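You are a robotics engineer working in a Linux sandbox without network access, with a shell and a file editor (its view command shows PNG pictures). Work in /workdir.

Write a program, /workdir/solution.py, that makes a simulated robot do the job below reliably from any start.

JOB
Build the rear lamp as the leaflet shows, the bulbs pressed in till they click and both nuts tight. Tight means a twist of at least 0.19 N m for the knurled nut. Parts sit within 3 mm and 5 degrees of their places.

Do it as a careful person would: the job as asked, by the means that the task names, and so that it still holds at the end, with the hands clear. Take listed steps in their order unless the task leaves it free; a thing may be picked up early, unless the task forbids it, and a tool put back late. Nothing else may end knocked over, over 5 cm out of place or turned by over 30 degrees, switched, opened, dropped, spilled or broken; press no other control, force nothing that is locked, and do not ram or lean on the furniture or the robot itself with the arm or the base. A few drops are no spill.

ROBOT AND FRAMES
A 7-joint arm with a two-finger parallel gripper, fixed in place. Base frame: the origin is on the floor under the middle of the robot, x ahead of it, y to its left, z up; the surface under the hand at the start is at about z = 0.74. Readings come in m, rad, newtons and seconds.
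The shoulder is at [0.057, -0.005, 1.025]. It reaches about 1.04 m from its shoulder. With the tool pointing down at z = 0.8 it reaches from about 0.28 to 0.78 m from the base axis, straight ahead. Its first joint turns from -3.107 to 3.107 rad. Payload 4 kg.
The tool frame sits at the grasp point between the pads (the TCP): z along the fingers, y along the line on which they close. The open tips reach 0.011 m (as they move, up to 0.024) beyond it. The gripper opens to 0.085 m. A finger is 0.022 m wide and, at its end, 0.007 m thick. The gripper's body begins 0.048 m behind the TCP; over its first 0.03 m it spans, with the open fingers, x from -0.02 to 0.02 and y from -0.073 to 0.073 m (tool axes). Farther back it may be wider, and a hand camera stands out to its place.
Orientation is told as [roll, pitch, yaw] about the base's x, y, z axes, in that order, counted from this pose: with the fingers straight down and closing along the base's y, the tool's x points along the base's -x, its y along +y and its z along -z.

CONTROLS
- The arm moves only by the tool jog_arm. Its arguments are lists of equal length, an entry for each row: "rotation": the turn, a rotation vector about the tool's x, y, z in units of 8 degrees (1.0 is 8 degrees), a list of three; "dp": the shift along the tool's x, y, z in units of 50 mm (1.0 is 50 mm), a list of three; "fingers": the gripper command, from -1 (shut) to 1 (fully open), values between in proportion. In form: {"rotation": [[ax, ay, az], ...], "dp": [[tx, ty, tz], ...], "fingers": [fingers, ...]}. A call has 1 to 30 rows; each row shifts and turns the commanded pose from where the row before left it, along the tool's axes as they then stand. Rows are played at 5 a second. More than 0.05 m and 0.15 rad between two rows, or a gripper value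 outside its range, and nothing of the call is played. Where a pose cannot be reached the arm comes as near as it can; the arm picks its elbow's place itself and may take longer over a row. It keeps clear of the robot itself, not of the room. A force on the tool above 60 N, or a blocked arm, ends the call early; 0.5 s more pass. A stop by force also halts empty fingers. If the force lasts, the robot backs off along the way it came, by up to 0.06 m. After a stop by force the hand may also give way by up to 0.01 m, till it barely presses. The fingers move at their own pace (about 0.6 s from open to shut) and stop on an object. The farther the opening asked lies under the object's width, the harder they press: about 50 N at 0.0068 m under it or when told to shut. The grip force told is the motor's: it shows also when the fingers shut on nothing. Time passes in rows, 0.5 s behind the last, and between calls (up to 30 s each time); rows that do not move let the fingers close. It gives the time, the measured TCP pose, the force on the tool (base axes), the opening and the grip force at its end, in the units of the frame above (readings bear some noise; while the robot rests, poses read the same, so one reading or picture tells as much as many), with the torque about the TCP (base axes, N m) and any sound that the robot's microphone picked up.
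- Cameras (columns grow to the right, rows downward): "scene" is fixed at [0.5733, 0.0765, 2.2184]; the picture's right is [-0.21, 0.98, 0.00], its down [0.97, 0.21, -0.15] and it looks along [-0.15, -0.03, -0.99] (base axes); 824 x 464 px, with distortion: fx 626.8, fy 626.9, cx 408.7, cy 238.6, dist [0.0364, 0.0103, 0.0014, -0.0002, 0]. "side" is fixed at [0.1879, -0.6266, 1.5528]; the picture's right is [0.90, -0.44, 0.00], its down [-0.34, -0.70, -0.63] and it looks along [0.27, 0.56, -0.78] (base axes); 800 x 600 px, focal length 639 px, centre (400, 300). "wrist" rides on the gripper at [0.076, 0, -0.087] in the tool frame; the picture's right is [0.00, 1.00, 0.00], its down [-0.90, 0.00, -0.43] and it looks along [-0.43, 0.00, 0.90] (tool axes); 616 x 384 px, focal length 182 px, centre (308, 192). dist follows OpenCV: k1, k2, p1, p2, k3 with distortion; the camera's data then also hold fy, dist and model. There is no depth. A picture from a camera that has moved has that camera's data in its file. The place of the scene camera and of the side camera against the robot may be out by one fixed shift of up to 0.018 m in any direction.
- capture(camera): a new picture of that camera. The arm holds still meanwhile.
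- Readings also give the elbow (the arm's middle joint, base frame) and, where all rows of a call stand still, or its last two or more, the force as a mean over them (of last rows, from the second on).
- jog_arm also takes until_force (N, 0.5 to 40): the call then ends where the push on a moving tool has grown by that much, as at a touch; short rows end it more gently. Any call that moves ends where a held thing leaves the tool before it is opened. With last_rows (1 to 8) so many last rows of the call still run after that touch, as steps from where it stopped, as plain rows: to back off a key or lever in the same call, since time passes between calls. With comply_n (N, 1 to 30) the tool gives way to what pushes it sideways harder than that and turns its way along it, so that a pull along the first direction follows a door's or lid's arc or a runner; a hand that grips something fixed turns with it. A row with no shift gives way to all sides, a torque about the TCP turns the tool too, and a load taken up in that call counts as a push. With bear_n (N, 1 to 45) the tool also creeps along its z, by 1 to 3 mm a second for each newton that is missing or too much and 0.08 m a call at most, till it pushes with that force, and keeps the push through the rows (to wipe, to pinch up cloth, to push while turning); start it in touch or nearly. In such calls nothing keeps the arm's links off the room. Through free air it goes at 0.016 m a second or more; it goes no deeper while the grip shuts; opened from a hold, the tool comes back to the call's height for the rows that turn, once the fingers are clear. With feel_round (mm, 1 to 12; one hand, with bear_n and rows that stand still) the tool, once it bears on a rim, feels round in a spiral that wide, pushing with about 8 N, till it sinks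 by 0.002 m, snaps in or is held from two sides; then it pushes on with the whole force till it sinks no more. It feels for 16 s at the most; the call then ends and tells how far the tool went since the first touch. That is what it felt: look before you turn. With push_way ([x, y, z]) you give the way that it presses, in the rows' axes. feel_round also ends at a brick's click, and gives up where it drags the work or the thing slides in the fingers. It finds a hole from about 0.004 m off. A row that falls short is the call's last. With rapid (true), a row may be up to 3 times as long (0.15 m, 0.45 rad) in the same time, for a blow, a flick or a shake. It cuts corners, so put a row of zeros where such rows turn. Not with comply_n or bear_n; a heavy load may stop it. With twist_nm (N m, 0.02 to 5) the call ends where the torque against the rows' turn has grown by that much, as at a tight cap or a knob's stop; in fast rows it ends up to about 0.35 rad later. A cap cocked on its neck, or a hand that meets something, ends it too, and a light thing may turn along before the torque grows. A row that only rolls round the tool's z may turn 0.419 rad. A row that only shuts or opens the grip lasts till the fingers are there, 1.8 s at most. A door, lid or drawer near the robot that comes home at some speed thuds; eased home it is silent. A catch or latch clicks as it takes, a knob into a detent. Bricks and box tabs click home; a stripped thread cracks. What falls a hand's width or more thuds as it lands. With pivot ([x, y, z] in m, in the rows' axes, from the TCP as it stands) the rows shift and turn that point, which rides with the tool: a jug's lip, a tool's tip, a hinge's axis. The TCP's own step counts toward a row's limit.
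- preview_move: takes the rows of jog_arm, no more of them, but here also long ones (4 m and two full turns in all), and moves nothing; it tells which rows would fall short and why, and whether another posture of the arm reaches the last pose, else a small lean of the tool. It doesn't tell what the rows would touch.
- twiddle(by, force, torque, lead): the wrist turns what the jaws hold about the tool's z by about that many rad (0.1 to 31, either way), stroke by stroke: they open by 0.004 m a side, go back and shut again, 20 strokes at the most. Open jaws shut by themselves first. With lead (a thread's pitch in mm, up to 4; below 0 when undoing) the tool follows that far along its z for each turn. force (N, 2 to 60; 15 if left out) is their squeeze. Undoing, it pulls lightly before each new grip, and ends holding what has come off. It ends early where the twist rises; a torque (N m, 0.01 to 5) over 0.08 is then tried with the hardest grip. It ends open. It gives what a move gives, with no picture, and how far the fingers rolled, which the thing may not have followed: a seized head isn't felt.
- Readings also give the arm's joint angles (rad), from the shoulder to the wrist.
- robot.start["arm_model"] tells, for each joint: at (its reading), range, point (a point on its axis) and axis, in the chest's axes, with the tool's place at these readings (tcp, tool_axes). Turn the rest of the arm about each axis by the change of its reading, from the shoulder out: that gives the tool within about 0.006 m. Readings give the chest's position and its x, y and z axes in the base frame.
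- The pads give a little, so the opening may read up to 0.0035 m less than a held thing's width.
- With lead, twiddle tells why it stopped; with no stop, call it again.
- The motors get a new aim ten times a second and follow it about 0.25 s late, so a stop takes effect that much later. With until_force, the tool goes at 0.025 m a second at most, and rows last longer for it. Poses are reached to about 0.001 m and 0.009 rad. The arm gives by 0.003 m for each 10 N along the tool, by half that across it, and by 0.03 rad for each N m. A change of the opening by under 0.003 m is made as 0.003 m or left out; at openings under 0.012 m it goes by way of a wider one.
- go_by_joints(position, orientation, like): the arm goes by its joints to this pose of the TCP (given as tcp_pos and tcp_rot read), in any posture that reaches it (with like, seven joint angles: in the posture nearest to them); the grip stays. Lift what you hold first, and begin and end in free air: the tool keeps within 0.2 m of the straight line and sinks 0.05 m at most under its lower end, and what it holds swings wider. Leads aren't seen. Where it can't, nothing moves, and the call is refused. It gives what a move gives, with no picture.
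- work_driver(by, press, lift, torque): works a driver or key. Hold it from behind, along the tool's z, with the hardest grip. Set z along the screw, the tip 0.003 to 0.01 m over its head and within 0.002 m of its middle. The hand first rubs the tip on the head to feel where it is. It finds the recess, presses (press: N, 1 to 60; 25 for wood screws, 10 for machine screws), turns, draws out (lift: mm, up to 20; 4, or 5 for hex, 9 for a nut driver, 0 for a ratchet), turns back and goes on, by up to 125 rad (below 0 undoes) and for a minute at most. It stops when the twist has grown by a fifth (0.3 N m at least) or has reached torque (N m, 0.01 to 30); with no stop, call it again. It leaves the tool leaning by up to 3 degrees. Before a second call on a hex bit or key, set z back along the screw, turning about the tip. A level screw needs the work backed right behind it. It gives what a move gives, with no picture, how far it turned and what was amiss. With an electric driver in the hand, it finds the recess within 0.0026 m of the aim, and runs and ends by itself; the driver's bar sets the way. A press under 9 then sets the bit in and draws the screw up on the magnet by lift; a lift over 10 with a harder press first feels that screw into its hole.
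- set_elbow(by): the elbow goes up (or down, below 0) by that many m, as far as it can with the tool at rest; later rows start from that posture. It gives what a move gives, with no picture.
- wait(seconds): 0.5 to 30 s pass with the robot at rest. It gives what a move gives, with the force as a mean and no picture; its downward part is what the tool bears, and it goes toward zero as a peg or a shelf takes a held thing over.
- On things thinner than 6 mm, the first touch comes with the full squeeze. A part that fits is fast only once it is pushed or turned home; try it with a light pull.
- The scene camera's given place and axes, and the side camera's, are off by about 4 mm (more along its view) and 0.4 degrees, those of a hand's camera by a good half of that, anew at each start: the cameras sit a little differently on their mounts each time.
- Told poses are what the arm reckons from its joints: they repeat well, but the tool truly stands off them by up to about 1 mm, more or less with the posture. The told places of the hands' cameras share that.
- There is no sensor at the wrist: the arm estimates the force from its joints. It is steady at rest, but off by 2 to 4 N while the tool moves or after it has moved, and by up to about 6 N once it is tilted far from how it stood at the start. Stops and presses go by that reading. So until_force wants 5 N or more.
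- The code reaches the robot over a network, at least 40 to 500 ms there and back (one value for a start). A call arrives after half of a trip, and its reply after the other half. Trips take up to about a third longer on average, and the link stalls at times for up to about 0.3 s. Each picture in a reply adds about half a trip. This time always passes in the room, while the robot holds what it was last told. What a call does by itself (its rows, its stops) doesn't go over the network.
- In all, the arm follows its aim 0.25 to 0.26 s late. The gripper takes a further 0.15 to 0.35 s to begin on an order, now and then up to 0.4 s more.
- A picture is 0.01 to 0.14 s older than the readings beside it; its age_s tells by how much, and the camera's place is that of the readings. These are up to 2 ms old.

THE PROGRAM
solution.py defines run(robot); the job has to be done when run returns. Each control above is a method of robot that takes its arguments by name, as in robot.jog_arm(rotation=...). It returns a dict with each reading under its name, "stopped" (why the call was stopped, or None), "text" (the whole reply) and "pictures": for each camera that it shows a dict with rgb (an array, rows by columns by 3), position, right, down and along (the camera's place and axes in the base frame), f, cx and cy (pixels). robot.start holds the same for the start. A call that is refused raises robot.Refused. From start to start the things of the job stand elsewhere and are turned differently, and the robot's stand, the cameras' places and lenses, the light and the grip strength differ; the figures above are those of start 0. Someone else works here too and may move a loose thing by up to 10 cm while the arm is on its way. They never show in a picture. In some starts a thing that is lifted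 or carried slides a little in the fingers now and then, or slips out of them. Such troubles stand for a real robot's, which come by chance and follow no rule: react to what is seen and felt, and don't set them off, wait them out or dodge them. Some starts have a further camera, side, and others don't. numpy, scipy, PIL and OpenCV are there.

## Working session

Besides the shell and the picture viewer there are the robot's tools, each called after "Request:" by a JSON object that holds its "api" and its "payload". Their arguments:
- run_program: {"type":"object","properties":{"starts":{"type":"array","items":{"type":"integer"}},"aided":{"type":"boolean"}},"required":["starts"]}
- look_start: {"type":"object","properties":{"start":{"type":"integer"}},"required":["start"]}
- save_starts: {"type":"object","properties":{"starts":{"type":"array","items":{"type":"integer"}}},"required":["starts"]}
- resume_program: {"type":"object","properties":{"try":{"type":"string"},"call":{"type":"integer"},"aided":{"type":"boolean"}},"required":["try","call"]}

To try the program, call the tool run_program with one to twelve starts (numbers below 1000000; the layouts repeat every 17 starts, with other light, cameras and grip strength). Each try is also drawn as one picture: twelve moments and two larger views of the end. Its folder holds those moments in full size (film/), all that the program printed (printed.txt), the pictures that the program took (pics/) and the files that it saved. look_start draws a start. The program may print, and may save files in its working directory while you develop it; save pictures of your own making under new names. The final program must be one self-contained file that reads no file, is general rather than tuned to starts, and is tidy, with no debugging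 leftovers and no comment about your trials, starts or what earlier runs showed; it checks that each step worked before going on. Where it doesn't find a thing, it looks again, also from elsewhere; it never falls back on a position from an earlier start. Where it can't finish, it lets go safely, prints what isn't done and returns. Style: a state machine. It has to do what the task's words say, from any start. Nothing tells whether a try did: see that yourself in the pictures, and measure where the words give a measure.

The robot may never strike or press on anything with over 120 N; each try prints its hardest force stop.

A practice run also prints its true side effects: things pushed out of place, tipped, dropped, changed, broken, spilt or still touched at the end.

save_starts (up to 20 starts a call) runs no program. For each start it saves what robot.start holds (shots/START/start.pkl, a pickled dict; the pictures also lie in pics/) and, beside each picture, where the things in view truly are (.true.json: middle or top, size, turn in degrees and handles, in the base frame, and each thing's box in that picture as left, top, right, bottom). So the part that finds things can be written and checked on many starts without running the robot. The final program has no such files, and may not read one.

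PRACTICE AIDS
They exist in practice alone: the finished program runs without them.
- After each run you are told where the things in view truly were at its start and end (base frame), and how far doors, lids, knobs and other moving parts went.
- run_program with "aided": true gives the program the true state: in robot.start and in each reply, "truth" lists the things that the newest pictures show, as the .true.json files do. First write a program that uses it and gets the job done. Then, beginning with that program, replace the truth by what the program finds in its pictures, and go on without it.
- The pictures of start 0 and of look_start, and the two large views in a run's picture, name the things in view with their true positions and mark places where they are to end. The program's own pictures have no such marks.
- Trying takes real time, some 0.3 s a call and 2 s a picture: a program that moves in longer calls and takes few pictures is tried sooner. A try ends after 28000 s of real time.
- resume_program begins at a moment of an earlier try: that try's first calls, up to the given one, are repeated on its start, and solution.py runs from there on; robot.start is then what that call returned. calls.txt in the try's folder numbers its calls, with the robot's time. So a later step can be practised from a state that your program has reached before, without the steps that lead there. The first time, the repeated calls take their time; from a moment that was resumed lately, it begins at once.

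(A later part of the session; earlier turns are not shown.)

```bash
cd /workdir; cat src/30_view.py src/35_stencil.py
```

```text
# ---------------------------------------------------------------- pictures and edge fitting

CAMERA_AT = vec(0.0757, 0.0, -0.0856)


def hand_hulls(width):
    """Convex pieces of the gripper in the tool frame, as the hand camera sees them."""
    tip, y = tip_reach(width), width / 2
    pad = box_corners((-0.011, 0.011), (y, y + 0.0075), (tip, tip - 0.038))
    back = np.vstack([box_corners((-0.008, 0.008), (y + 0.004, y + 0.011), (tip - 0.01,)),
                      box_corners((-0.0135, 0.0135), (y + 0.001, y + 0.021), (tip - 0.036, tip - 0.052))])
    links = np.vstack([box_corners((-0.0195, 0.0195), (y + 0.001, y + 0.016), (tip - 0.04,)),
                       box_corners((-0.0195, 0.0195), (y + 0.016, y + 0.033), (tip - 0.047,)),
                       box_corners((-0.0195, 0.0195), (0.004, 0.075), (-0.085,))])
    body = box_corners((-0.03, 0.03), (-0.03, 0.03), (-0.05, -0.085))
    return [body] + [piece * (1, side, 1) for piece in (pad, back, links) for side in (1, -1)]


class View:
    """A picture with its camera; for the hand camera also the tool's pose and what the gripper hides."""

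    def __init__(self, picture, width=None, mount=None):
        self.rgb = np.asarray(picture["rgb"], np.float32)
        self.size = vec(self.rgb.shape[1], self.rgb.shape[0])
        self.focal = vec(picture["f"], picture.get("fy", picture["f"]))
        self.centre = vec(picture["cx"], picture["cy"]) - 0.5
        self.distortion = picture.get("dist")
        axes = np.array([picture["right"], picture["down"], picture["along"]]).T
        self.told = Pose(picture["position"], Rotation.from_matrix(axes).as_matrix())
        self.camera = self.told
        self.width = width
        self.open = np.ones(self.rgb.shape[:2], np.uint8)
        if mount is not None:
            self.tool = self.told @ mount.told.inv()
            self.camera = self.tool @ mount.true
            for hull in hand_hulls(width):
                self.hide(self.tool(hull))

    def soft(self):
        """The picture, smoothed and with its colour cast taken out."""
        return cv2.GaussianBlur(self.rgb, (0, 0), 0.6) * self.gains

    def vivid(self):
        """The picture with a further channel that sets warm colours off against all others, lit or not."""
        r, _, b = cv2.split(self.rgb * self.gains)
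        return np.dstack([0.5 * self.rgb, 110 * np.tanh((r - b - 15) / 35)])

    def gains(self):
        return (BENCH_RGB / bench_colour(self)).astype(np.float32)

    def project(self, points, camera=None):
        camera = camera or self.camera
        local = (np.asarray(points, float) - camera.p) @ camera.R
        xy = local[..., :2] / np.maximum(local[..., 2:], 1e-3)
        if self.distortion is not None:
            k1, k2, p1, p2, k3 = self.distortion
            x, y = xy[..., 0], xy[..., 1]
            r2 = np.minimum(x * x + y * y, 4.0)
            gain = 1 + r2 * (k1 + r2 * (k2 + r2 * k3))
            xy = np.stack([x * gain + 2 * p1 * x * y + p2 * (r2 + 2 * x * x),
                           y * gain + p1 * (r2 + 2 * y * y) + 2 * p2 * x * y], -1)
        return xy * self.focal + self.centre

    def hide(self, points, grow=2):
        """Leaves the outline of a convex body out of all later measurements."""
        hull = cv2.convexHull(np.clip(self.project(points), -4000, 4000).round().astype(np.int32))
        cv2.fillConvexPoly(self.open, hull, 0)
        cv2.polylines(self.open, [hull], True, 0, 2 * grow - 1)

    def masked(self, hulls, afresh=False):
        """A twin of this view with further bodies left out."""
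        twin = copy.copy(self)
        twin.open = np.ones_like(self.open) if afresh else self.open.copy()
        for hull in hulls:
            twin.hide(hull)
        return twin

    def sample(self, image, pixels, how=cv2.INTER_LINEAR):
        pixels = np.clip(pixels, -100, 10000).astype(np.float32)
        grid = pixels.reshape(len(pixels), -1, 2)
        values = cv2.remap(image, grid[..., 0], grid[..., 1], how, borderMode=cv2.BORDER_CONSTANT)
        return values.reshape(pixels.shape[:-1] + image.shape[2:])

    def sees(self, points):
        return self.sample(self.open, self.project(points), cv2.INTER_NEAREST) > 0

    def tint_at(self, name, points):
        """How much the picture looks like that kind of surface at each point; 0 where it is hidden."""
        return tint_of(name, self.sample(self.soft, self.project(points))) * self.sees(points)

    def find_edges(self, points, tangents, reach, vivid):
        """Looks across each model edge for a change of colour: its pixel, its normal and its strength."""
        at = self.project(points)
        along = self.project(points + 1e-4 * tangents) - at
        along /= np.maximum(np.linalg.norm(along, axis=1, keepdims=True), 1e-9)
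        normal = np.stack([-along[:, 1], along[:, 0]], 1)
        offsets = np.arange(-reach - 1, reach + 1.01, 0.25)
        across = at[:, None] + offsets[None, :, None] * normal[:, None]
        image = self.vivid if vivid else self.rgb
        profile = sum(self.sample(image, across + side * along[:, None], cv2.INTER_CUBIC) for side in (-0.7, 0, 0.7))
        slope = np.linalg.norm(profile[:, 4:] - profile[:, :-4], axis=2) / 3
        offsets = offsets[2:-2]
        peak = (slope[:, 1:-1] >= slope[:, :-2]) & (slope[:, 1:-1] >= slope[:, 2:])
        merit = np.sqrt(slope[:, 1:-1]) * np.exp(-0.5 * (offsets[1:-1] / (0.9 * reach)) ** 2) * peak
        best, rows = merit.argmax(1) + 1, np.arange(len(at))
        left, top, right = (slope[rows, best + k] for k in (-1, 0, 1))
        offset = offsets[best] + 0.125 * (left - right) / np.minimum(left - 2 * top + right, -1e-6)
        seen = self.sample(self.open, across[:, ::4], cv2.INTER_NEAREST).min(1) > 0
        return at + np.clip(offset, -reach, reach)[:, None] * normal, normal, top * (merit.max(1) > 0), seen


class Mount:
    """The hand camera in the tool frame: as the robot tells it, and as it truly sits."""

    def __init__(self):
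        lean = math.asin(0.4305)
        along = vec(-math.sin(lean), 0, math.cos(lean))
        self.told = Pose(CAMERA_AT, np.array([[0, 1, 0], np.cross(along, [0, 1, 0]), along]).T)
        self.true = self.told


class Edges:
    """Points on a model's edges, in its own frame, with their tangents."""

    def __init__(self, *pieces, vivid=False):
        self.vivid = vivid
        self.points = np.vstack([piece[0] for piece in pieces])
        self.tangents = np.vstack([piece[1] for piece in pieces])


def ring(centre, radius, count):
    """A level circle: points, tangents and outward normals."""
    angles = (np.arange(count) + 0.5) * 2 * math.pi / count
    out = np.stack([np.cos(angles), np.sin(angles), np.zeros(count)], 1)
    return np.array(centre) + radius * out, np.cross(UP, out), out


def only(piece, keep):
    return tuple(part[keep] for part in piece)


def facing(piece, eye):
    """Which points of a rim have their wall turned towards the eye."""
    return np.einsum("ij,ij->i", eye - piece[0], piece[2]) > 0


def flanks(centre, radius, low, high, eye, count):
    """The two outlines of an upright cylinder."""
    towards = flat(eye - np.array(centre))
    angle = math.acos(min(1.0, radius / max(norm(towards), 1e-6)))
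    points = [flat(centre) + radius * heading(bearing(towards) + side * angle) + UP * z
              for side in (1, -1) for z in np.linspace(low, high, count)]
    return np.array(points), np.repeat([UP, -UP], count, axis=0)


class Fit:
    """The result of matching a model to pictures."""

    def __init__(self, x, count, seen):
        self.x, self.count, self.share, self.merit = x, count, count / max(seen, 1), 2 * count - seen


def fit_edges(items, sigma, reaches=(6, 3, 1.5, 1.5), least=10.0):
    """Finds the parameters x, with the prior spreads sigma, that lay model edges on picture edges.

    Each item is (view, model, place): model(eye) gives the edges seen from a point, and place(x) gives
    the model's pose and the camera's (None for the view's own).
    """
    sigma = np.array(sigma, float)
    x = np.zeros(len(sigma))
    for reach in reaches:
        matches, seen_count = [], 0
        for view, model, place in items:
            pose, camera = place(x)
            back = view.camera @ (camera or view.camera).inv() @ pose
            edges = model(back.inv()(view.camera.p))
            pixels, normals, strength, seen = view.find_edges(back(edges.points), edges.tangents @ back.R.T, reach, edges.vivid)
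            good = seen & (strength > least)
            seen_count += int(seen.sum())
            matches.append((view, place, edges.points[good], pixels[good], normals[good]))

        def misses(u):
            parts = []
            for view, place, points, pixels, normals in matches:
                pose, camera = place(u * sigma)
                parts.append(np.einsum("ij,ij->i", view.project(pose(points), camera) - pixels, normals))
            return np.concatenate(parts)

        u, scale = x / sigma, max(0.35, reach / 4)
        for _ in range(4):
            miss = misses(u)
            slopes = np.stack([(misses(u + 1e-3 * e) - miss) * 1e3 for e in np.eye(len(u))], 1)
            for _ in range(3):
                weight = 1 / (1 + (miss / scale) ** 2) / (3 * scale) ** 2
                information = slopes.T @ (slopes * weight[:, None]) + np.eye(len(u))
                step = -np.linalg.solve(information, slopes.T @ (weight * miss) + u)
                u, miss = u + step, miss + slopes @ step
        x = u * sigma
    return Fit(x, int((np.abs(misses(u)) < 0.7).sum()), seen_count)


# ---------------------------------------------------------------- finding things by colour and shape

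TABLE = 0.74
BENCH_RGB = vec(110, 140, 156)


def ramp(x, start, end):
    return np.clip((x - start) / (end - start), 0, 1)


def bench_colour(view):
    """The colour of the bench top in this picture: the bluest of the common ones."""
    spots = np.array([heading(a) * r + UP * TABLE for a in np.arange(-1.2, 1.7, 0.02) for r in np.arange(0.25, 0.95, 0.01)])
    colours = view.sample(view.rgb, view.project(spots[view.sees(spots)]))
    colours = colours[colours.sum(1) > 150]
    if len(colours) < 50:
        return BENCH_RGB
    blue = (colours[:, 2] - colours[:, 0]) / (colours.sum(1) + 30)
    middle = np.sort(blue)[int(0.88 * len(blue))]
    for _ in range(4):
        middle = blue[abs(blue - middle) < 0.025].mean()
    return np.median(colours[abs(blue - middle) < 0.025], 0)


def tint_of(name, colours):
    """How much each colour looks like that kind of surface, from 0 to 1."""
    if name.startswith("no "):
        return 1 - tint_of(name[3:], colours)
    r, g, b = np.moveaxis(colours, -1, 0)
    total = r + g + b + 30
    warm, leafy, light = (r - b) / total, (2 * g - r - b) / total, (r + g + b) / float(BENCH_RGB.sum())
    plain = [(abs(leafy - 0.02), 0.13, 0.07)]
    grey = plain + [(warm, -0.08, -0.045), (warm, 0.13, 0.07)]
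    ramps = {"bench": plain + [(warm, -0.045, -0.075)],
             "grey": grey,
             "dark": grey + [(light, 1.15, 0.75)],
             "pale": grey + [(light, 0.75, 1.15)],
             "white": grey + [(light, 1.0, 1.4)],
             "green": [(leafy, 0.1, 0.17), (warm, 0.06, 0.0)],
             "amber": [(warm, 0.24, 0.34), (leafy, -0.3, -0.15), (light, 0.45, 0.7)],
             "red": [(leafy, -0.15, -0.3)],
             "wood": [(warm, 0.04, 0.12), (leafy, -0.25, -0.12)],
             "brass": [(warm, 0.0, 0.14), (leafy, 0.02, 0.08)]}
    return math.prod(ramp(*limits) for limits in ramps[name])


class Stencil:
    """How a thing looks from above. Each layer is (tint, region(x, y), weight); the score is their product."""

    def __init__(self, half, cell, yaws, least, *layers):
        self.half, self.cell, self.yaws, self.least, self.layers = half, cell, yaws, least, layers

    def grid(self, radius):
        ticks = np.arange(-math.ceil(radius / self.cell), math.ceil(radius / self.cell) + 1) * self.cell
        return np.meshgrid(ticks, ticks, indexing="ij")

    def scores(self, view, points, yaws):
        """How well the picture shows the thing at each point of a grid, for each of its turns."""
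        pixels = view.project(points)
        seen = view.sample(view.open, pixels, cv2.INTER_NEAREST).astype(np.float32)
        plans = [view.sample(tint_of(tint, view.soft), pixels) * seen for tint, _, _ in self.layers]
        u, v = self.grid(self.half)
        scores = np.ones((len(yaws), *seen.shape), np.float32)
        for score, yaw in zip(scores, yaws):
            along, across = u * math.cos(yaw) + v * math.sin(yaw), v * math.cos(yaw) - u * math.sin(yaw)
            for plan, (_, region, weight) in zip(plans, self.layers):
                mask = region(along, across).astype(np.float32)
                tint, share = (cv2.filter2D(image, -1, mask / mask.sum()) for image in (plan, seen))
                score *= np.clip(tint / np.maximum(0.7 * share + 0.3, 0.6), 0, 1) ** weight
        return scores

    def find(self, views, centre, radius, yaws=None, leniency=1.0):
        """The places within radius of centre and at its height where the views show the thing, as (score, pose), best first."""
        x, y = self.grid(radius + self.half)
        yaws = self.yaws if yaws is None else yaws
        each = [self.scores(view, np.stack([x, y, 0 * x], -1) + centre, yaws) for view in views]
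        scores = 0.65 * np.min(each, axis=0) + 0.35 * np.max(each, axis=0)
        best = scores.max(0) * (np.hypot(x, y) < radius)
        found = []
        while len(found) < 4 and best.max() > leniency * self.least:
            i, j = np.unravel_index(best.argmax(), best.shape)
            found.append((float(best[i, j]), upright(centre + vec(x[i, j], y[i, j], 0), yaws[scores[:, i, j].argmax()])))
            best[np.hypot(x - x[i, j], y - y[i, j]) < min(self.half, 0.05)] = 0
        return found


def disc(inner, outer, places=(0.0,)):
    return lambda x, y: sum((inner <= np.hypot(x - at, y)) & (np.hypot(x - at, y) < outer) for at in places) > 0


def strip(half_x, y_from, y_to):
    return lambda x, y: (abs(x) < half_x) & (y_from <= abs(y)) & (abs(y) < y_to)


def without(region, gap):
    return lambda x, y: region(x, y) & ~gap(x, y)


HALF_TURN, FULL_TURN = np.radians(np.arange(0, 180, 5)), np.radians(np.arange(0, 360, 30))
```

```bash
cd /workdir; cat src/40_parts.py
```

```text
# ---------------------------------------------------------------- the kit
# Each part's frame sits in the middle of its underside, z up; a plate's x runs along it.
# The housing's frame sits in the middle of its top face, x towards the amber end.

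PITCH, STUD_X, STUD_R, STUD_TOP = 0.062, 0.125, 0.003, 0.036
SOCKET_TOP, HOUSING_TOP = 0.014, 0.032
PLATE_HALF = vec(0.14, 0.029)
LENS_R, LENS_BORE, LENS_TOP, FLANGE_R, FLANGE_TOP = 0.023, 0.0208, 0.032, 0.0265, 0.003
NUT_R, NUT_TOP, COLLAR_R, NUT_COLLAR = 0.013, 0.017, 0.0075, 0.0065
CAP_R, CAP_TOP, GLASS_R, BULB_TOP = 0.0072, 0.018, 0.009, 0.038
BULB_LIES = math.radians(85)
SOCKETS, STUDS = (PITCH, 0.0, -PITCH), (STUD_X, -STUD_X)
LAMP_HALF, LAMP_TOP, RAIL_TOP = vec(0.1428, 0.0318), SOCKET_TOP + LENS_TOP, 0.014
PAD_DEPTH, FINGER_HALF = 0.007, 0.011
STIFF = 1e-5
LAMP_BODY = box_corners(*[(-h, h) for h in LAMP_HALF], (-0.02, SOCKET_TOP))
JIG_BOARD = box_corners((-0.1594, 0.1594), (-0.0515, 0.0515), (-HOUSING_TOP, -0.0215))


def rounded_rectangle(half, corner, z):
    """The rim of a plate: points, tangents and outward normals."""
    points, normals = [], []
    for side in (1, -1):
        for x in np.linspace(-1, 1, 45) * (half[0] - corner):
            points.append((x, side * half[1], z))
            normals.append((0, side, 0))
        for y in np.linspace(-1, 1, 8) * (half[1] - corner):
            points.append((side * half[0], y, z))
            normals.append((side, 0, 0))
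        for angle in (0.3, 0.8, 1.3, -0.3, -0.8, -1.3):
            out = heading(angle) * (side, 1, 1)
            points.append(vec(*((half - corner) * np.sign(out[:2])), z) + corner * out)
            normals.append(out)
    return np.array(points), np.cross(UP, normals), np.array(normals, float)


def lathe(profile, centre=(0, 0, 0)):
    """Points on a turned body, from its (radius, height) profile."""
    return np.vstack([ring(vec(*centre) + UP * z, radius, 48)[0] for radius, z in profile])


def outline(body, eye, count):
    """The outline of a convex body as seen from the eye."""
    look = turn(swing(UP, unit(body.mean(0) - eye)))
    local = (body - eye) @ look
    image = (1000 * local[:, :2] / local[:, 2:]).astype(np.float32)
    corners = cv2.convexHull(image, returnPoints=False).ravel()
    corners = np.r_[corners, corners[0]]
    ends = np.r_[0, np.cumsum(np.linalg.norm(np.diff(image[corners], axis=0), axis=1))]
    at = (np.arange(count) + 0.5) * ends[-1] / count
    piece = np.searchsorted(ends, at) - 1
    steps = np.diff(body[corners], axis=0)[piece]
    part = (at - ends[piece]) / (ends[piece + 1] - ends[piece])
    return body[corners][piece] + steps * part[:, None], steps / np.linalg.norm(steps, axis=1, keepdims=True)


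def clean_rim(rim, eye):
    """The stretches of a top rim that hide their wall, so that they make one edge only."""
    sight = eye - rim[0]
    return only(rim, np.einsum("ij,ij->i", sight, rim[2]) < 0.04 * np.linalg.norm(sight, axis=1))


def hole(centre, radius, count):
    points, tangents, out = ring(centre, radius, count)
    return points, tangents, -out


def housing_edges(eye, covered=0.0):
    """What shows of the housing while the plates on it reach up to that height."""
    pieces = [flanks((x, 0, 0), STUD_R, covered + 0.004, STUD_TOP - 0.003, eye, 8) for x in STUDS]
    pieces = [only(piece, np.full(16, norm(flat(eye) - (x, 0, 0)) > 0.3 * eye[2])) for piece, x in zip(pieces, STUDS)]
    if covered <= SOCKET_TOP:
        pieces += [hole((x, 0, SOCKET_TOP), 0.0075, 24) for x in SOCKETS]
    if covered < SOCKET_TOP:
        pieces += [clean_rim(ring((x, 0, SOCKET_TOP), 0.0107, 24), eye) for x in SOCKETS]
    if covered == 0:
        pieces.append(clean_rim(rounded_rectangle(LAMP_HALF, 0.0144, 0.0), eye))
    return Edges(*pieces)


def jig_edges(eye):
    return Edges(outline(JIG_BOARD, eye, 160), vivid=True)


def pad_edges(width):
    """The edges of the pads' inner faces, in the tool frame."""
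    tip = tip_reach(width)
    ends = [(x, side * width / 2, tip) for side in (1, -1) for x in np.linspace(-0.008, 0.006, 8)]
    backs = [(-0.0107, side * width / 2, tip - z) for side in (1, -1) for z in np.linspace(0.004, 0.03, 12)]
    return Edges((np.array(ends), np.tile([1.0, 0, 0], (len(ends), 1))), (np.array(backs), np.tile(UP, (len(backs), 1))))


def fit_pose(sights, guess, sigma, reaches=(6, 3, 1.5, 1.5)):
    """Refines a pose from (view, model) pairs; sigma tells how far it may shift and turn in its own axes."""
    fit = fit_edges([(view, model, lambda x: (guess.nudged(x), None)) for view, model in sights], sigma, reaches)
    return guess.nudged(fit.x), fit


def calibrate(views, mount, housing):
    """Finds the hand camera's true seat and the housing together, from the housing, its jig and the open fingers."""
    def seat(x):
        return Pose(mount.true.p + x[:3], turn(x[3:6]) @ mount.true.R)

    def housing_at(x):
        return housing.nudged(vec(*x[6:9], 0, 0, x[9]))

    def items_of(view):
        def on_housing(x):
            return housing_at(x), view.tool @ seat(x)

        return [(view, housing_edges, on_housing), (view.masked([housing(LAMP_BODY)]), jig_edges, on_housing),
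                (view.masked([], afresh=True), lambda eye: pad_edges(view.width), lambda x: (view.tool, view.tool @ seat(x)))]

    fit = fit_edges([item for view in views for item in items_of(view)],
                    [0.004] * 3 + [0.007] * 3 + [0.006, 0.006, 0.0002, 0.04], (8, 6, 4, 2, 1.5, 1.5))
    return seat(fit.x), housing_at(fit.x), fit


class Grasp:
    """A way to take a part: the pads close on the anchor, with the finger tips no lower than the floor.

    From a direct grasp the part can be fitted; from the others it is first laid down elsewhere, and from one
    that rights it a part that lies on its side can be stood up. A grasp of no width is a hook: the closed
    fingers go into a window of the part, to draw it nearer.
    """

    def __init__(self, anchor, floor, yaw, pitch, width, gap, cost, direct=False, rights=False):
        R = tool_axes(yaw, pitch)
        tip = anchor + PAD_DEPTH * R[:, 2]
        tip[2] = max(tip[2], floor + FINGER_HALF * abs(math.sin(pitch)))
        self.tool = Pose(tip - tip_reach(width) * R[:, 2], R)
        self.width, self.opening, self.cost, self.direct, self.rights = width, width + 2 * gap, cost, direct, rights


def attitudes(middle, tilts, yaws=FULL_TURN):
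    """Poses with the part's point at that height in the origin, and its axis tilted every way."""
    return [Pose(R=turn(UP * yaw) @ turn([0, tilt, 0])) @ Pose(UP * -middle) for tilt in tilts for yaw in yaws]


def on_end(middle, step):
    """Upright and upside-down poses with the part's point at that height in the origin, or a step beside it."""
    return [Pose(by, turn([0, tilt, 0])) @ Pose(UP * -middle)
            for tilt in (0.0, math.pi) for by in box_corners((0, -step, step), (0, -step, step), (0,))]


class Part:
    """What all parts share. The heights of a fitting are those of the underside, above the housing's top:

    it is lined up at entry, lowered towards aim, let go if it got as deep as enough, and ends at seat.
    """

    squeeze, wider = 0.003, 0.006
    lever = 0.03
    aside = 0.0
    headings = ()
    swivels, skids, sway, creep = (0.0,), (), (0.01, 0.015, 0.01), 0.0006
    foot = np.zeros((1, 3))
    play = (0.002, 0.002, 0.0003, 0.002, 0.002, STIFF)
    tumble = (0.005, 0.005, 0.005, 0.3, 0.3, STIFF)

    def coloured(self, pose):
        """The points at which the part shows its colour."""
        return pose(self.skin)

    def colour_share(self, view, pose):
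        points = self.coloured(pose)
        return float(view.tint_at(self.tint, points).sum() / max(view.sees(points).sum(), len(points) / 3))

    def credit(self, views, pose):
        """How far marks other than its edges bear out a pose, from 0 to 1."""
        return 1.0

    def lowest(self, pose):
        return pose(self.body)[:, 2].min()

    def lying(self, pose):
        """How the part comes to rest when it is let go in this pose."""
        return upright(flat(pose.p) + UP * TABLE, pose.yaw)

    def layings(self, pose):
        """The turns about the line between the pads that may be made before the part is laid down, best first."""
        return [lambda across: np.eye(3)]

    def seat_yaws(self, held):
        """The part's turns on the lamp that bring the hand to one of the allowed headings."""
        return [angle - bearing(held.R[1]) + math.pi / 2 for angle in self.headings]


class Plate(Part):
    """A flat part with three windows and a stud hole at each end."""

    squeeze, lever, aside = 0.06, STUD_X, 0.07
    swivels, sway = (0.0, 0.12, -0.12, 0.25, -0.25), (0.02, 0.06, 0.01)
    skids = (0.004, -0.004, 0.008, -0.008, 0.012, -0.012)
    foot = box_corners(STUDS, (0,), (0,))
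    play = (0.002, 0.002, 0.0005, 0.01, 0.005, 0.02)
    tumble = (0.006, 0.006, 0.006, 0.2, 0.08, 0.05)
    skin = box_corners((-0.135, -0.113, -0.095, -0.031, 0.031, 0.095, 0.113, 0.135), (-0.02, 0.02), (0.004,))
    attitudes = [Pose(R=turn([roll, pitch, 0])) for roll in (0, 0.35, -0.35) for pitch in (0, 0.12, -0.12, 0.24, -0.24)]

    def __init__(self, name, tint, thickness, window, seat, entry, enough, dip, collar=0.0):
        self.name, self.tint, self.thickness, self.window, self.collar = name, tint, thickness, window, collar
        self.seat, self.entry, self.aim, self.enough, self.dip = seat, entry, seat - 0.003, enough, dip
        self.body = box_corners(np.linspace(-1, 1, 9) * PLATE_HALF[0], PLATE_HALF[1] * vec(-1, 1), (0, thickness + collar))
        self.plan_height = RAIL_TOP + thickness
        face, windows = without(strip(0.135, 0, 0.026), disc(0, window + 0.003, SOCKETS)), disc(window - 0.012, window - 0.003, SOCKETS)
        self.stencil = Stencil(0.15, 0.004, HALF_TURN, 0.4, (tint, face, 1.5), ("no " + tint, windows, 0.7),
                               ("bench", strip(0.13, 0.034, 0.044), 0.5))
        shade = "dark" if tint == "grey" else tint
        self.blobs = [Stencil(0.15, 0.004, HALF_TURN, 0.2, (shade, face, 1.5), ("no " + shade, windows, 0.3),
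                              ("no " + shade, strip(0.13, 0.034, 0.044), 0.5))]

    def edges(self, eye):
        top = self.thickness
        pieces = [clean_rim(rounded_rectangle(PLATE_HALF, 0.0123, top), eye)]
        pieces += [ring((x, 0, top), 0.0033, 12) for x in STUDS]
        pieces += [clean_rim(hole((x, 0, top + self.collar), self.window, 36), eye) for x in SOCKETS]
        return Edges(*pieces)

    def guesses(self, spot):
        level = [(spot.at_height(TABLE + z), [0.005, 0.005, 0.0005, 0.002, 0.002, 0.05], 1.0) for z in (RAIL_TOP, 0.0)]
        leaning = [(spot.at_height(TABLE + 0.01).nudged(vec(0, 0, 0, roll, 0, 0)), [0.005, 0.005, 0.005, 0.12, 0.06, 0.05], 0.9)
                   for roll in (0.0, 0.3, -0.3)]
        return level + leaning

    def grasps(self, pose):
        roll = abs(pose.R[2, 1])
        width, sag = 2 * PLATE_HALF[1] * math.sqrt(1 - roll ** 2) + self.thickness * roll, PLATE_HALF[1] * roll
        found = []
        for side in (1, -1):
            yaw = bearing(-side * pose.R[:, 0])
            for x, cost in ((0.031, 0.0), (0.0, 0.2), (0.06, 0.4), (-0.031, 0.5), (-0.07, 1.0), (0.08, 1.0)):
                anchor = pose((side * x, 0, 0)) - UP * sag
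                found += [Grasp(anchor, max(TABLE + 0.001, anchor[2] - self.dip), yaw, pitch, width, gap,
                                cost + 2 * abs(pitch) + tightness + 20 * max(0.0, roll - 0.1), roll < 0.06 and abs(x) < 0.065)
                          for pitch in (0.0, -0.2, 0.2, -0.4, 0.4, -0.7) for gap, tightness in ((0.01, 0), (0.005, 0.3), (0.0025, 0.6))]
            if self.window > 0.02:
                found += [Grasp(pose((x, 0, 0)), TABLE + 0.001, yaw + math.pi / 2, pitch, PITCH - 2 * self.window + 0.004, 0.014,
                                0.5 + 2 * abs(pitch)) for x in (-PITCH / 2, PITCH / 2) for pitch in (0.0, -0.4, -0.7, -0.85)]
        if self.window > 0.015:
            found += [Grasp(pose((0, 0, self.thickness)), TABLE + 0.003, bearing(-pose.p), -pitch, 0.0, 0.0,
                            pitch + (1 if roll > 0.06 else -1)) for pitch in (0.0, 0.3, 0.5, 0.65, 0.8, 0.95)]
        return found

    def seat_yaws(self, held):
        return [0.0, math.pi]


class Turned(Part):
    """A round part that stands on its underside and is taken by its waist."""

    creep = 0.0002

    def guesses(self, spot):
        step = self.radius / 3.3
        return [(spot.at_height(TABLE).shifted(by), [step, step, 0.0003, 0.002, 0.002, STIFF], 1.0)
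                for by in box_corners((0, -step, step), (0, -step, step), (0,))]

    def grasps(self, pose):
        axis = pose.R[:, 2]
        yaws = FULL_TURN if abs(axis[2]) > 0.98 else bearing(axis) + FULL_TURN[::6]
        return [Grasp(pose((0, 0, self.waist)), self.lowest(pose) + self.clearance, yaw, pitch, 2 * self.radius, self.gap,
                      2 * abs(pitch), axis[2] > 0.995 and abs(pitch) <= self.steepest,
                      axis[2] < 0.7 and tool_axes(yaw, pitch)[:, 2] @ axis < -0.7)
                for yaw in yaws for pitch in (0.0, -0.2, 0.2, -0.4, 0.4, -0.6, 0.6, -0.8, -1.0)]

    def lying(self, pose):
        return super().lying(pose) if pose.R[2, 2] > 0.7 else pose

    def layings(self, pose):
        def turned_to(tilt, across):
            axis = pose.R[:, 2]
            return turn(across * (tilt - math.atan2(axis @ np.cross(across, UP), axis[2])))

        return [functools.partial(turned_to, tilt) for tilt in (0.0, 0.3, -0.3, 1.6, -1.6) if math.cos(tilt) > pose.R[2, 2] - 0.4]


class Lens(Turned):
    radius, waist, clearance, gap, steepest = LENS_R, 0.019, 0.008, 0.012, 0.4
    dome = lathe([(LENS_R, FLANGE_TOP), (LENS_R, LENS_TOP - 0.002), (LENS_R - 0.0017, LENS_TOP - 0.0003)])
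    body = np.vstack([dome, lathe([(FLANGE_R, 0), (FLANGE_R, FLANGE_TOP)])])[::4]
    skin, brim = lathe([(0.017, 0.008), (0.017, 0.026)])[::6], ring((0, 0, 0), (LENS_BORE + FLANGE_R) / 2, 16)[0]
    attitudes = attitudes(LENS_TOP / 2, (0.45, 0.95, 1.5)) + on_end(LENS_TOP / 2, 0.005)
    plan_height, squeeze, wider, aside = 0.025, 0.0035, 0.01, 0.08
    seat = SOCKET_TOP
    entry, aim, enough = seat + 0.01, seat - 0.003, seat + 0.004
    headings = (0.0, math.pi)

    def __init__(self, colour):
        self.name = colour + " lens"
        self.tint, shade = ("grey", "pale") if colour == "white" else (colour, colour)
        self.stencil = Stencil(0.05, 0.002, [0.0], 0.45, (colour, disc(0, 0.021), 2.0), ("no " + shade, disc(0.036, 0.048), 2.0))
        self.blobs = [Stencil(0.05, 0.002, [0.0], 0.2, (self.tint, disc(0, 0.02), 2.0), (shade, disc(0, 0.025), 0.7),
                              ("no " + colour, disc(0.032, 0.044), 1.0), ("no " + self.tint, disc(0.032, 0.044), 0.3)),
                      Stencil(0.05, 0.002, [0.0], 0.2, (colour, disc(LENS_BORE, FLANGE_R), 2.0), ("no bench", disc(0, LENS_BORE), 2.0),
                              ("no " + colour, disc(0.032, 0.044), 2.0))]

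    def coloured(self, pose):
        """The inside of a lens that lies upside down may be dark, so its brim counts then."""
        return pose(self.brim if pose.R[2, 2] < -0.9 else self.skin)

    def edges(self, eye):
        dome = outline(self.dome, eye, 64)
        top, flange = ring((0, 0, LENS_TOP - 0.001), LENS_R - 0.0004, 48), ring((0, 0, FLANGE_TOP), FLANGE_R, 48)
        if eye[2] < 0:
            return Edges(only(dome, dome[0][:, 2] > 0.012 - 0.02 * unit(eye)[2]), ring((0, 0, 0), FLANGE_R, 64),
                         ring((0, 0, 0), LENS_BORE, 32))
        return Edges(only(dome, dome[0][:, 2] > 0.012), only(top, facing(top, eye)), only(flange, facing(flange, eye)))


class Nut(Turned):
    name, tint = "nut", "grey"
    radius, waist, clearance, gap, steepest = NUT_R, 0.013, 0.002, 0.009, 0.0
    wheel = lathe([(NUT_R, NUT_COLLAR), (NUT_R, NUT_TOP - 0.0005)])
    body = np.vstack([wheel, lathe([(COLLAR_R, 0)])])[::4]
    skin = ring((0, 0, NUT_TOP - 0.003), 0.008, 12)[0]
    rim = np.array([heading(math.pi + angle) * radius + UP * z for angle in np.arcsin(np.linspace(-0.85, 0.85, 9))
                    for radius, heights in ((NUT_R, (0.008, 0.0107, 0.0133, 0.016)), (COLLAR_R, (0.001, 0.0035))) for z in heights])
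    beside_rim = np.vstack([box_corners((-0.011,), np.linspace(-0.009, 0.009, 7), (0.02,)),
                            box_corners((-0.004,), (-0.016, 0.016), (0.009, 0.015)),
                            box_corners((-0.005,), (-0.011, 0.011), (0.0, 0.003)),
                            box_corners((-0.006,), (-0.004, 0, 0.004), (-0.003,))])
    attitudes = attitudes(0.011, (0.4, 0.75)) + on_end(0.01, 0.003)
    plan_height = 0.014
    seat = 0.023
    entry, aim, enough = STUD_TOP + 0.003, STUD_TOP - 0.012, STUD_TOP - 0.004
    headings = FULL_TURN
    stencil = Stencil(0.03, 0.0015, [0.0], 0.45, ("grey", disc(0.004, 0.012), 1.5), ("no wood", disc(0, 0.018), 2.0),
                      ("no grey", disc(0.02, 0.029), 2.0), ("bench", disc(0.02, 0.029), 0.5))
    blobs = [Stencil(0.03, 0.0015, [0.0], 0.3, (tint, disc(0, 0.011), 1.0), ("no " + tint, disc(0.018, 0.026), 1.0))
             for tint in ("grey", "pale")]

    def edges(self, eye):
        rise = unit(eye - UP * NUT_TOP / 2)[2]
        top = [ring((0, 0, NUT_TOP - 0.0005), NUT_R - 0.0001, 40), ring((0, 0, NUT_TOP), STUD_R, 20)]
        if rise > 0.6:
            return Edges(*top)
        under = [ring((0, 0, 0), COLLAR_R, 24), ring((0, 0, 0), STUD_R, 12)]
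        return Edges(outline(self.wheel, eye, 48), *(top if rise > 0.2 else under if rise < -0.2 else []))

    def credit(self, views, pose):
        """The upper face has a dark hole; unless it gleams, it is of one shade, which ends at its edge."""
        z, radius = (NUT_TOP, NUT_R) if pose.R[2, 2] > 0 else (0.0, COLLAR_R)
        plain = False
        for view in views:
            hole, face, beyond = (view.sample(view.soft, view.project(pose(lathe([(r, z) for r in radii]))))
                                  for radii in ([0.0008], np.linspace(0.0052, radius - 0.0018, 3), [radius + 0.0028]))
            shade = np.median(face, 0)
            if hole.mean() >= 0.5 * shade.mean():
                return 0.0
            inside, outside = ((abs(colours - shade).max(1) < 0.17 * shade.mean()).mean() for colours in (face, beyond))
            plain |= inside > 0.9 and outside < 0.5
        return 1.0 if plain else 0.5

    def shows_knurl(self, view, pose):
        """Whether the side of the rim that faces the camera is striped."""
        angles = bearing(pose.inv()(view.camera.p)) + np.linspace(-0.9, 0.9, 40)
        points = [[heading(angle) * NUT_R + UP * z for angle in angles] for z in (0.009, 0.0115, 0.014)]
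        shades = view.sample(view.rgb, view.project(pose(points)), cv2.INTER_CUBIC).mean((0, 2))[None]
        return (shades - cv2.GaussianBlur(shades, (0, 0), 3)).std() > 6


class Bulb(Part):
    name, tint, squeeze = "bulb", "brass", 0.0025
    cap = lathe([(CAP_R - 0.0015, 0), (CAP_R, 0.0018), (CAP_R, CAP_TOP)])
    glass = lathe([(CAP_R, CAP_TOP), (GLASS_R, CAP_TOP + 0.004), (GLASS_R, BULB_TOP - 0.004), (0.006, BULB_TOP)])
    body = np.vstack([cap, glass])[::6]
    skin = box_corners((-0.003, 0.003), (-0.003, 0.003), (0.004, 0.009, 0.014))
    attitudes = attitudes(CAP_TOP / 2, (0.9, 1.48, 1.95))
    plan_height = 0.009
    play = (0.0005, 0.002, 0.003, 0.1, 0.02, STIFF)
    seat = 0.0
    entry, aim, enough = SOCKET_TOP + 0.003, SOCKET_TOP - 0.009, SOCKET_TOP - 0.006
    headings = [side * angle for side in (1, -1) for angle in (0.7, 1.0, 1.3, 1.84, 2.14, 2.44)]
    stencil = Stencil(0.025, 0.0015, [0.0], 0.3, ("brass", disc(0, 0.007), 1.0),
                      ("no wood", disc(0.014, 0.024), 1.5), ("bench", disc(0.014, 0.024), 0.5))
    blobs = [Stencil(0.025, 0.0015, [0.0], 0.15, ("brass", disc(0, 0.007), 1.0), ("no brass", disc(0.014, 0.022), 1.0))]

    def edges(self, eye):
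        cap, glass = outline(self.cap, eye, 56), outline(self.glass, eye, 24)
        neck = ring((0, 0, CAP_TOP), CAP_R, 24)
        return Edges(only(cap, cap[0][:, 2] < CAP_TOP - 0.001), only(neck, facing(neck, eye)),
                     only(glass, glass[0][:, 2] > CAP_TOP + 0.003), vivid=True)

    def credit(self, views, pose):
        """The glass looks grey; unlike a stretch of wooden rail, the cap differs in colour from what lies beyond its ends."""
        if np.mean([view.tint_at("grey", pose(self.skin + UP * CAP_TOP)) for view in views]) < 0.35:
            return 0.0
        for view in views:
            colours = view.sample(view.soft, view.project(pose(box_corners((0,), (0,), (-0.005, CAP_TOP / 2, CAP_TOP + 0.005)))))
            if np.ptp(colours, axis=0).max() > 0.2 * colours.mean():
                return 1.0
        return 0.0

    def guesses(self, spot):
        return [(spot.at_height(TABLE + 0.0077) @ attitude, [0.0005, 0.003, 0.003, 0.3, 0.03, STIFF], 1.0)
                for attitude in attitudes(CAP_TOP / 2, (BULB_LIES,))]

    def lying(self, pose):
        return upright(flat(pose.p) + UP * (TABLE + 0.007), bearing(pose.R[:, 2])) @ Pose(R=turn([0, BULB_LIES, 0]))

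    def grasps(self, pose):
        along, floor = bearing(pose.R[:, 2]), self.lowest(pose) + 0.002
        slope = float(np.clip(math.acos(pose.R[2, 2]) - BULB_LIES, -0.75, 0.25))
        found = [Grasp(pose((0, 0, 0.027)), floor + 0.001, along, -math.pi / 4 - slope, 2 * GLASS_R, gap, cost, True)
                 for gap, cost in ((0.01, 0.0), (0.005, 0.3))]
        for flip in (0.0, math.pi):
            for pitch in (0.0, -0.4, 0.4, -0.7, -0.9):
                for skew in (0.0, 0.4, -0.4):
                    cost = abs(pitch) + 2 * abs(skew)
                    found.append(Grasp(pose((0, 0, 0.024)), floor, along + flip + skew, pitch, 2 * GLASS_R, 0.007 + 0.02 * abs(skew), cost))
                found.append(Grasp(pose((0, 0, BULB_TOP / 2)), floor, along + flip + math.pi / 2, pitch, BULB_TOP, 0.008, 1 + abs(pitch)))
        return found


GASKET = Plate("gasket", "green", 0.004, 0.0118, seat=0.0, entry=STUD_TOP + 0.003, enough=0.008, dip=0.003)
REFLECTOR = Plate("reflector", "pale", 0.010, 0.0175, seat=0.004, entry=STUD_TOP + 0.003, enough=0.01, dip=0.001, collar=0.006)
BEZEL = Plate("bezel", "grey", 0.006, 0.0238, seat=SOCKET_TOP + FLANGE_TOP, entry=LAMP_TOP + 0.003, enough=0.025, dip=0.002)
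PLATES, NUT, BULB = (GASKET, REFLECTOR, BEZEL), Nut(), Bulb()
STEPS = ([(GASKET, 0.0), (REFLECTOR, 0.0)] + [(BULB, x) for x in SOCKETS]
         + [(Lens(colour), x) for colour, x in zip(("amber", "red", "white"), SOCKETS)]
         + [(BEZEL, 0.0)] + [(NUT, x) for x in STUDS])

HOUSING_STENCIL = Stencil(0.17, 0.004, HALF_TURN, 0.2, ("dark", without(strip(0.135, 0, 0.028), disc(0, 0.015, SOCKETS)), 2.0),
                          ("wood", strip(0.16, 0.036, 0.054), 0.7), ("no dark", strip(0.16, 0.036, 0.054), 0.5),
                          ("no bench", disc(0, 0.022, SOCKETS), 1.0))
LEAFLET_STENCIL = Stencil(0.24, 0.005, None, 0.2, ("white", lambda x, y: (abs(y) < 0.205) & (0 < x) & (x < 0.025), 1.0),
                          ("no bench", lambda x, y: (abs(y) < 0.2) & (0 < x) & (x < 0.1), 2.0),
                          ("bench", lambda x, y: (abs(y) < 0.22) & (-0.03 < x) & (x < 0), 1.0),
                          ("bench", strip(0.015, 0.215, 0.235), 0.3))
```

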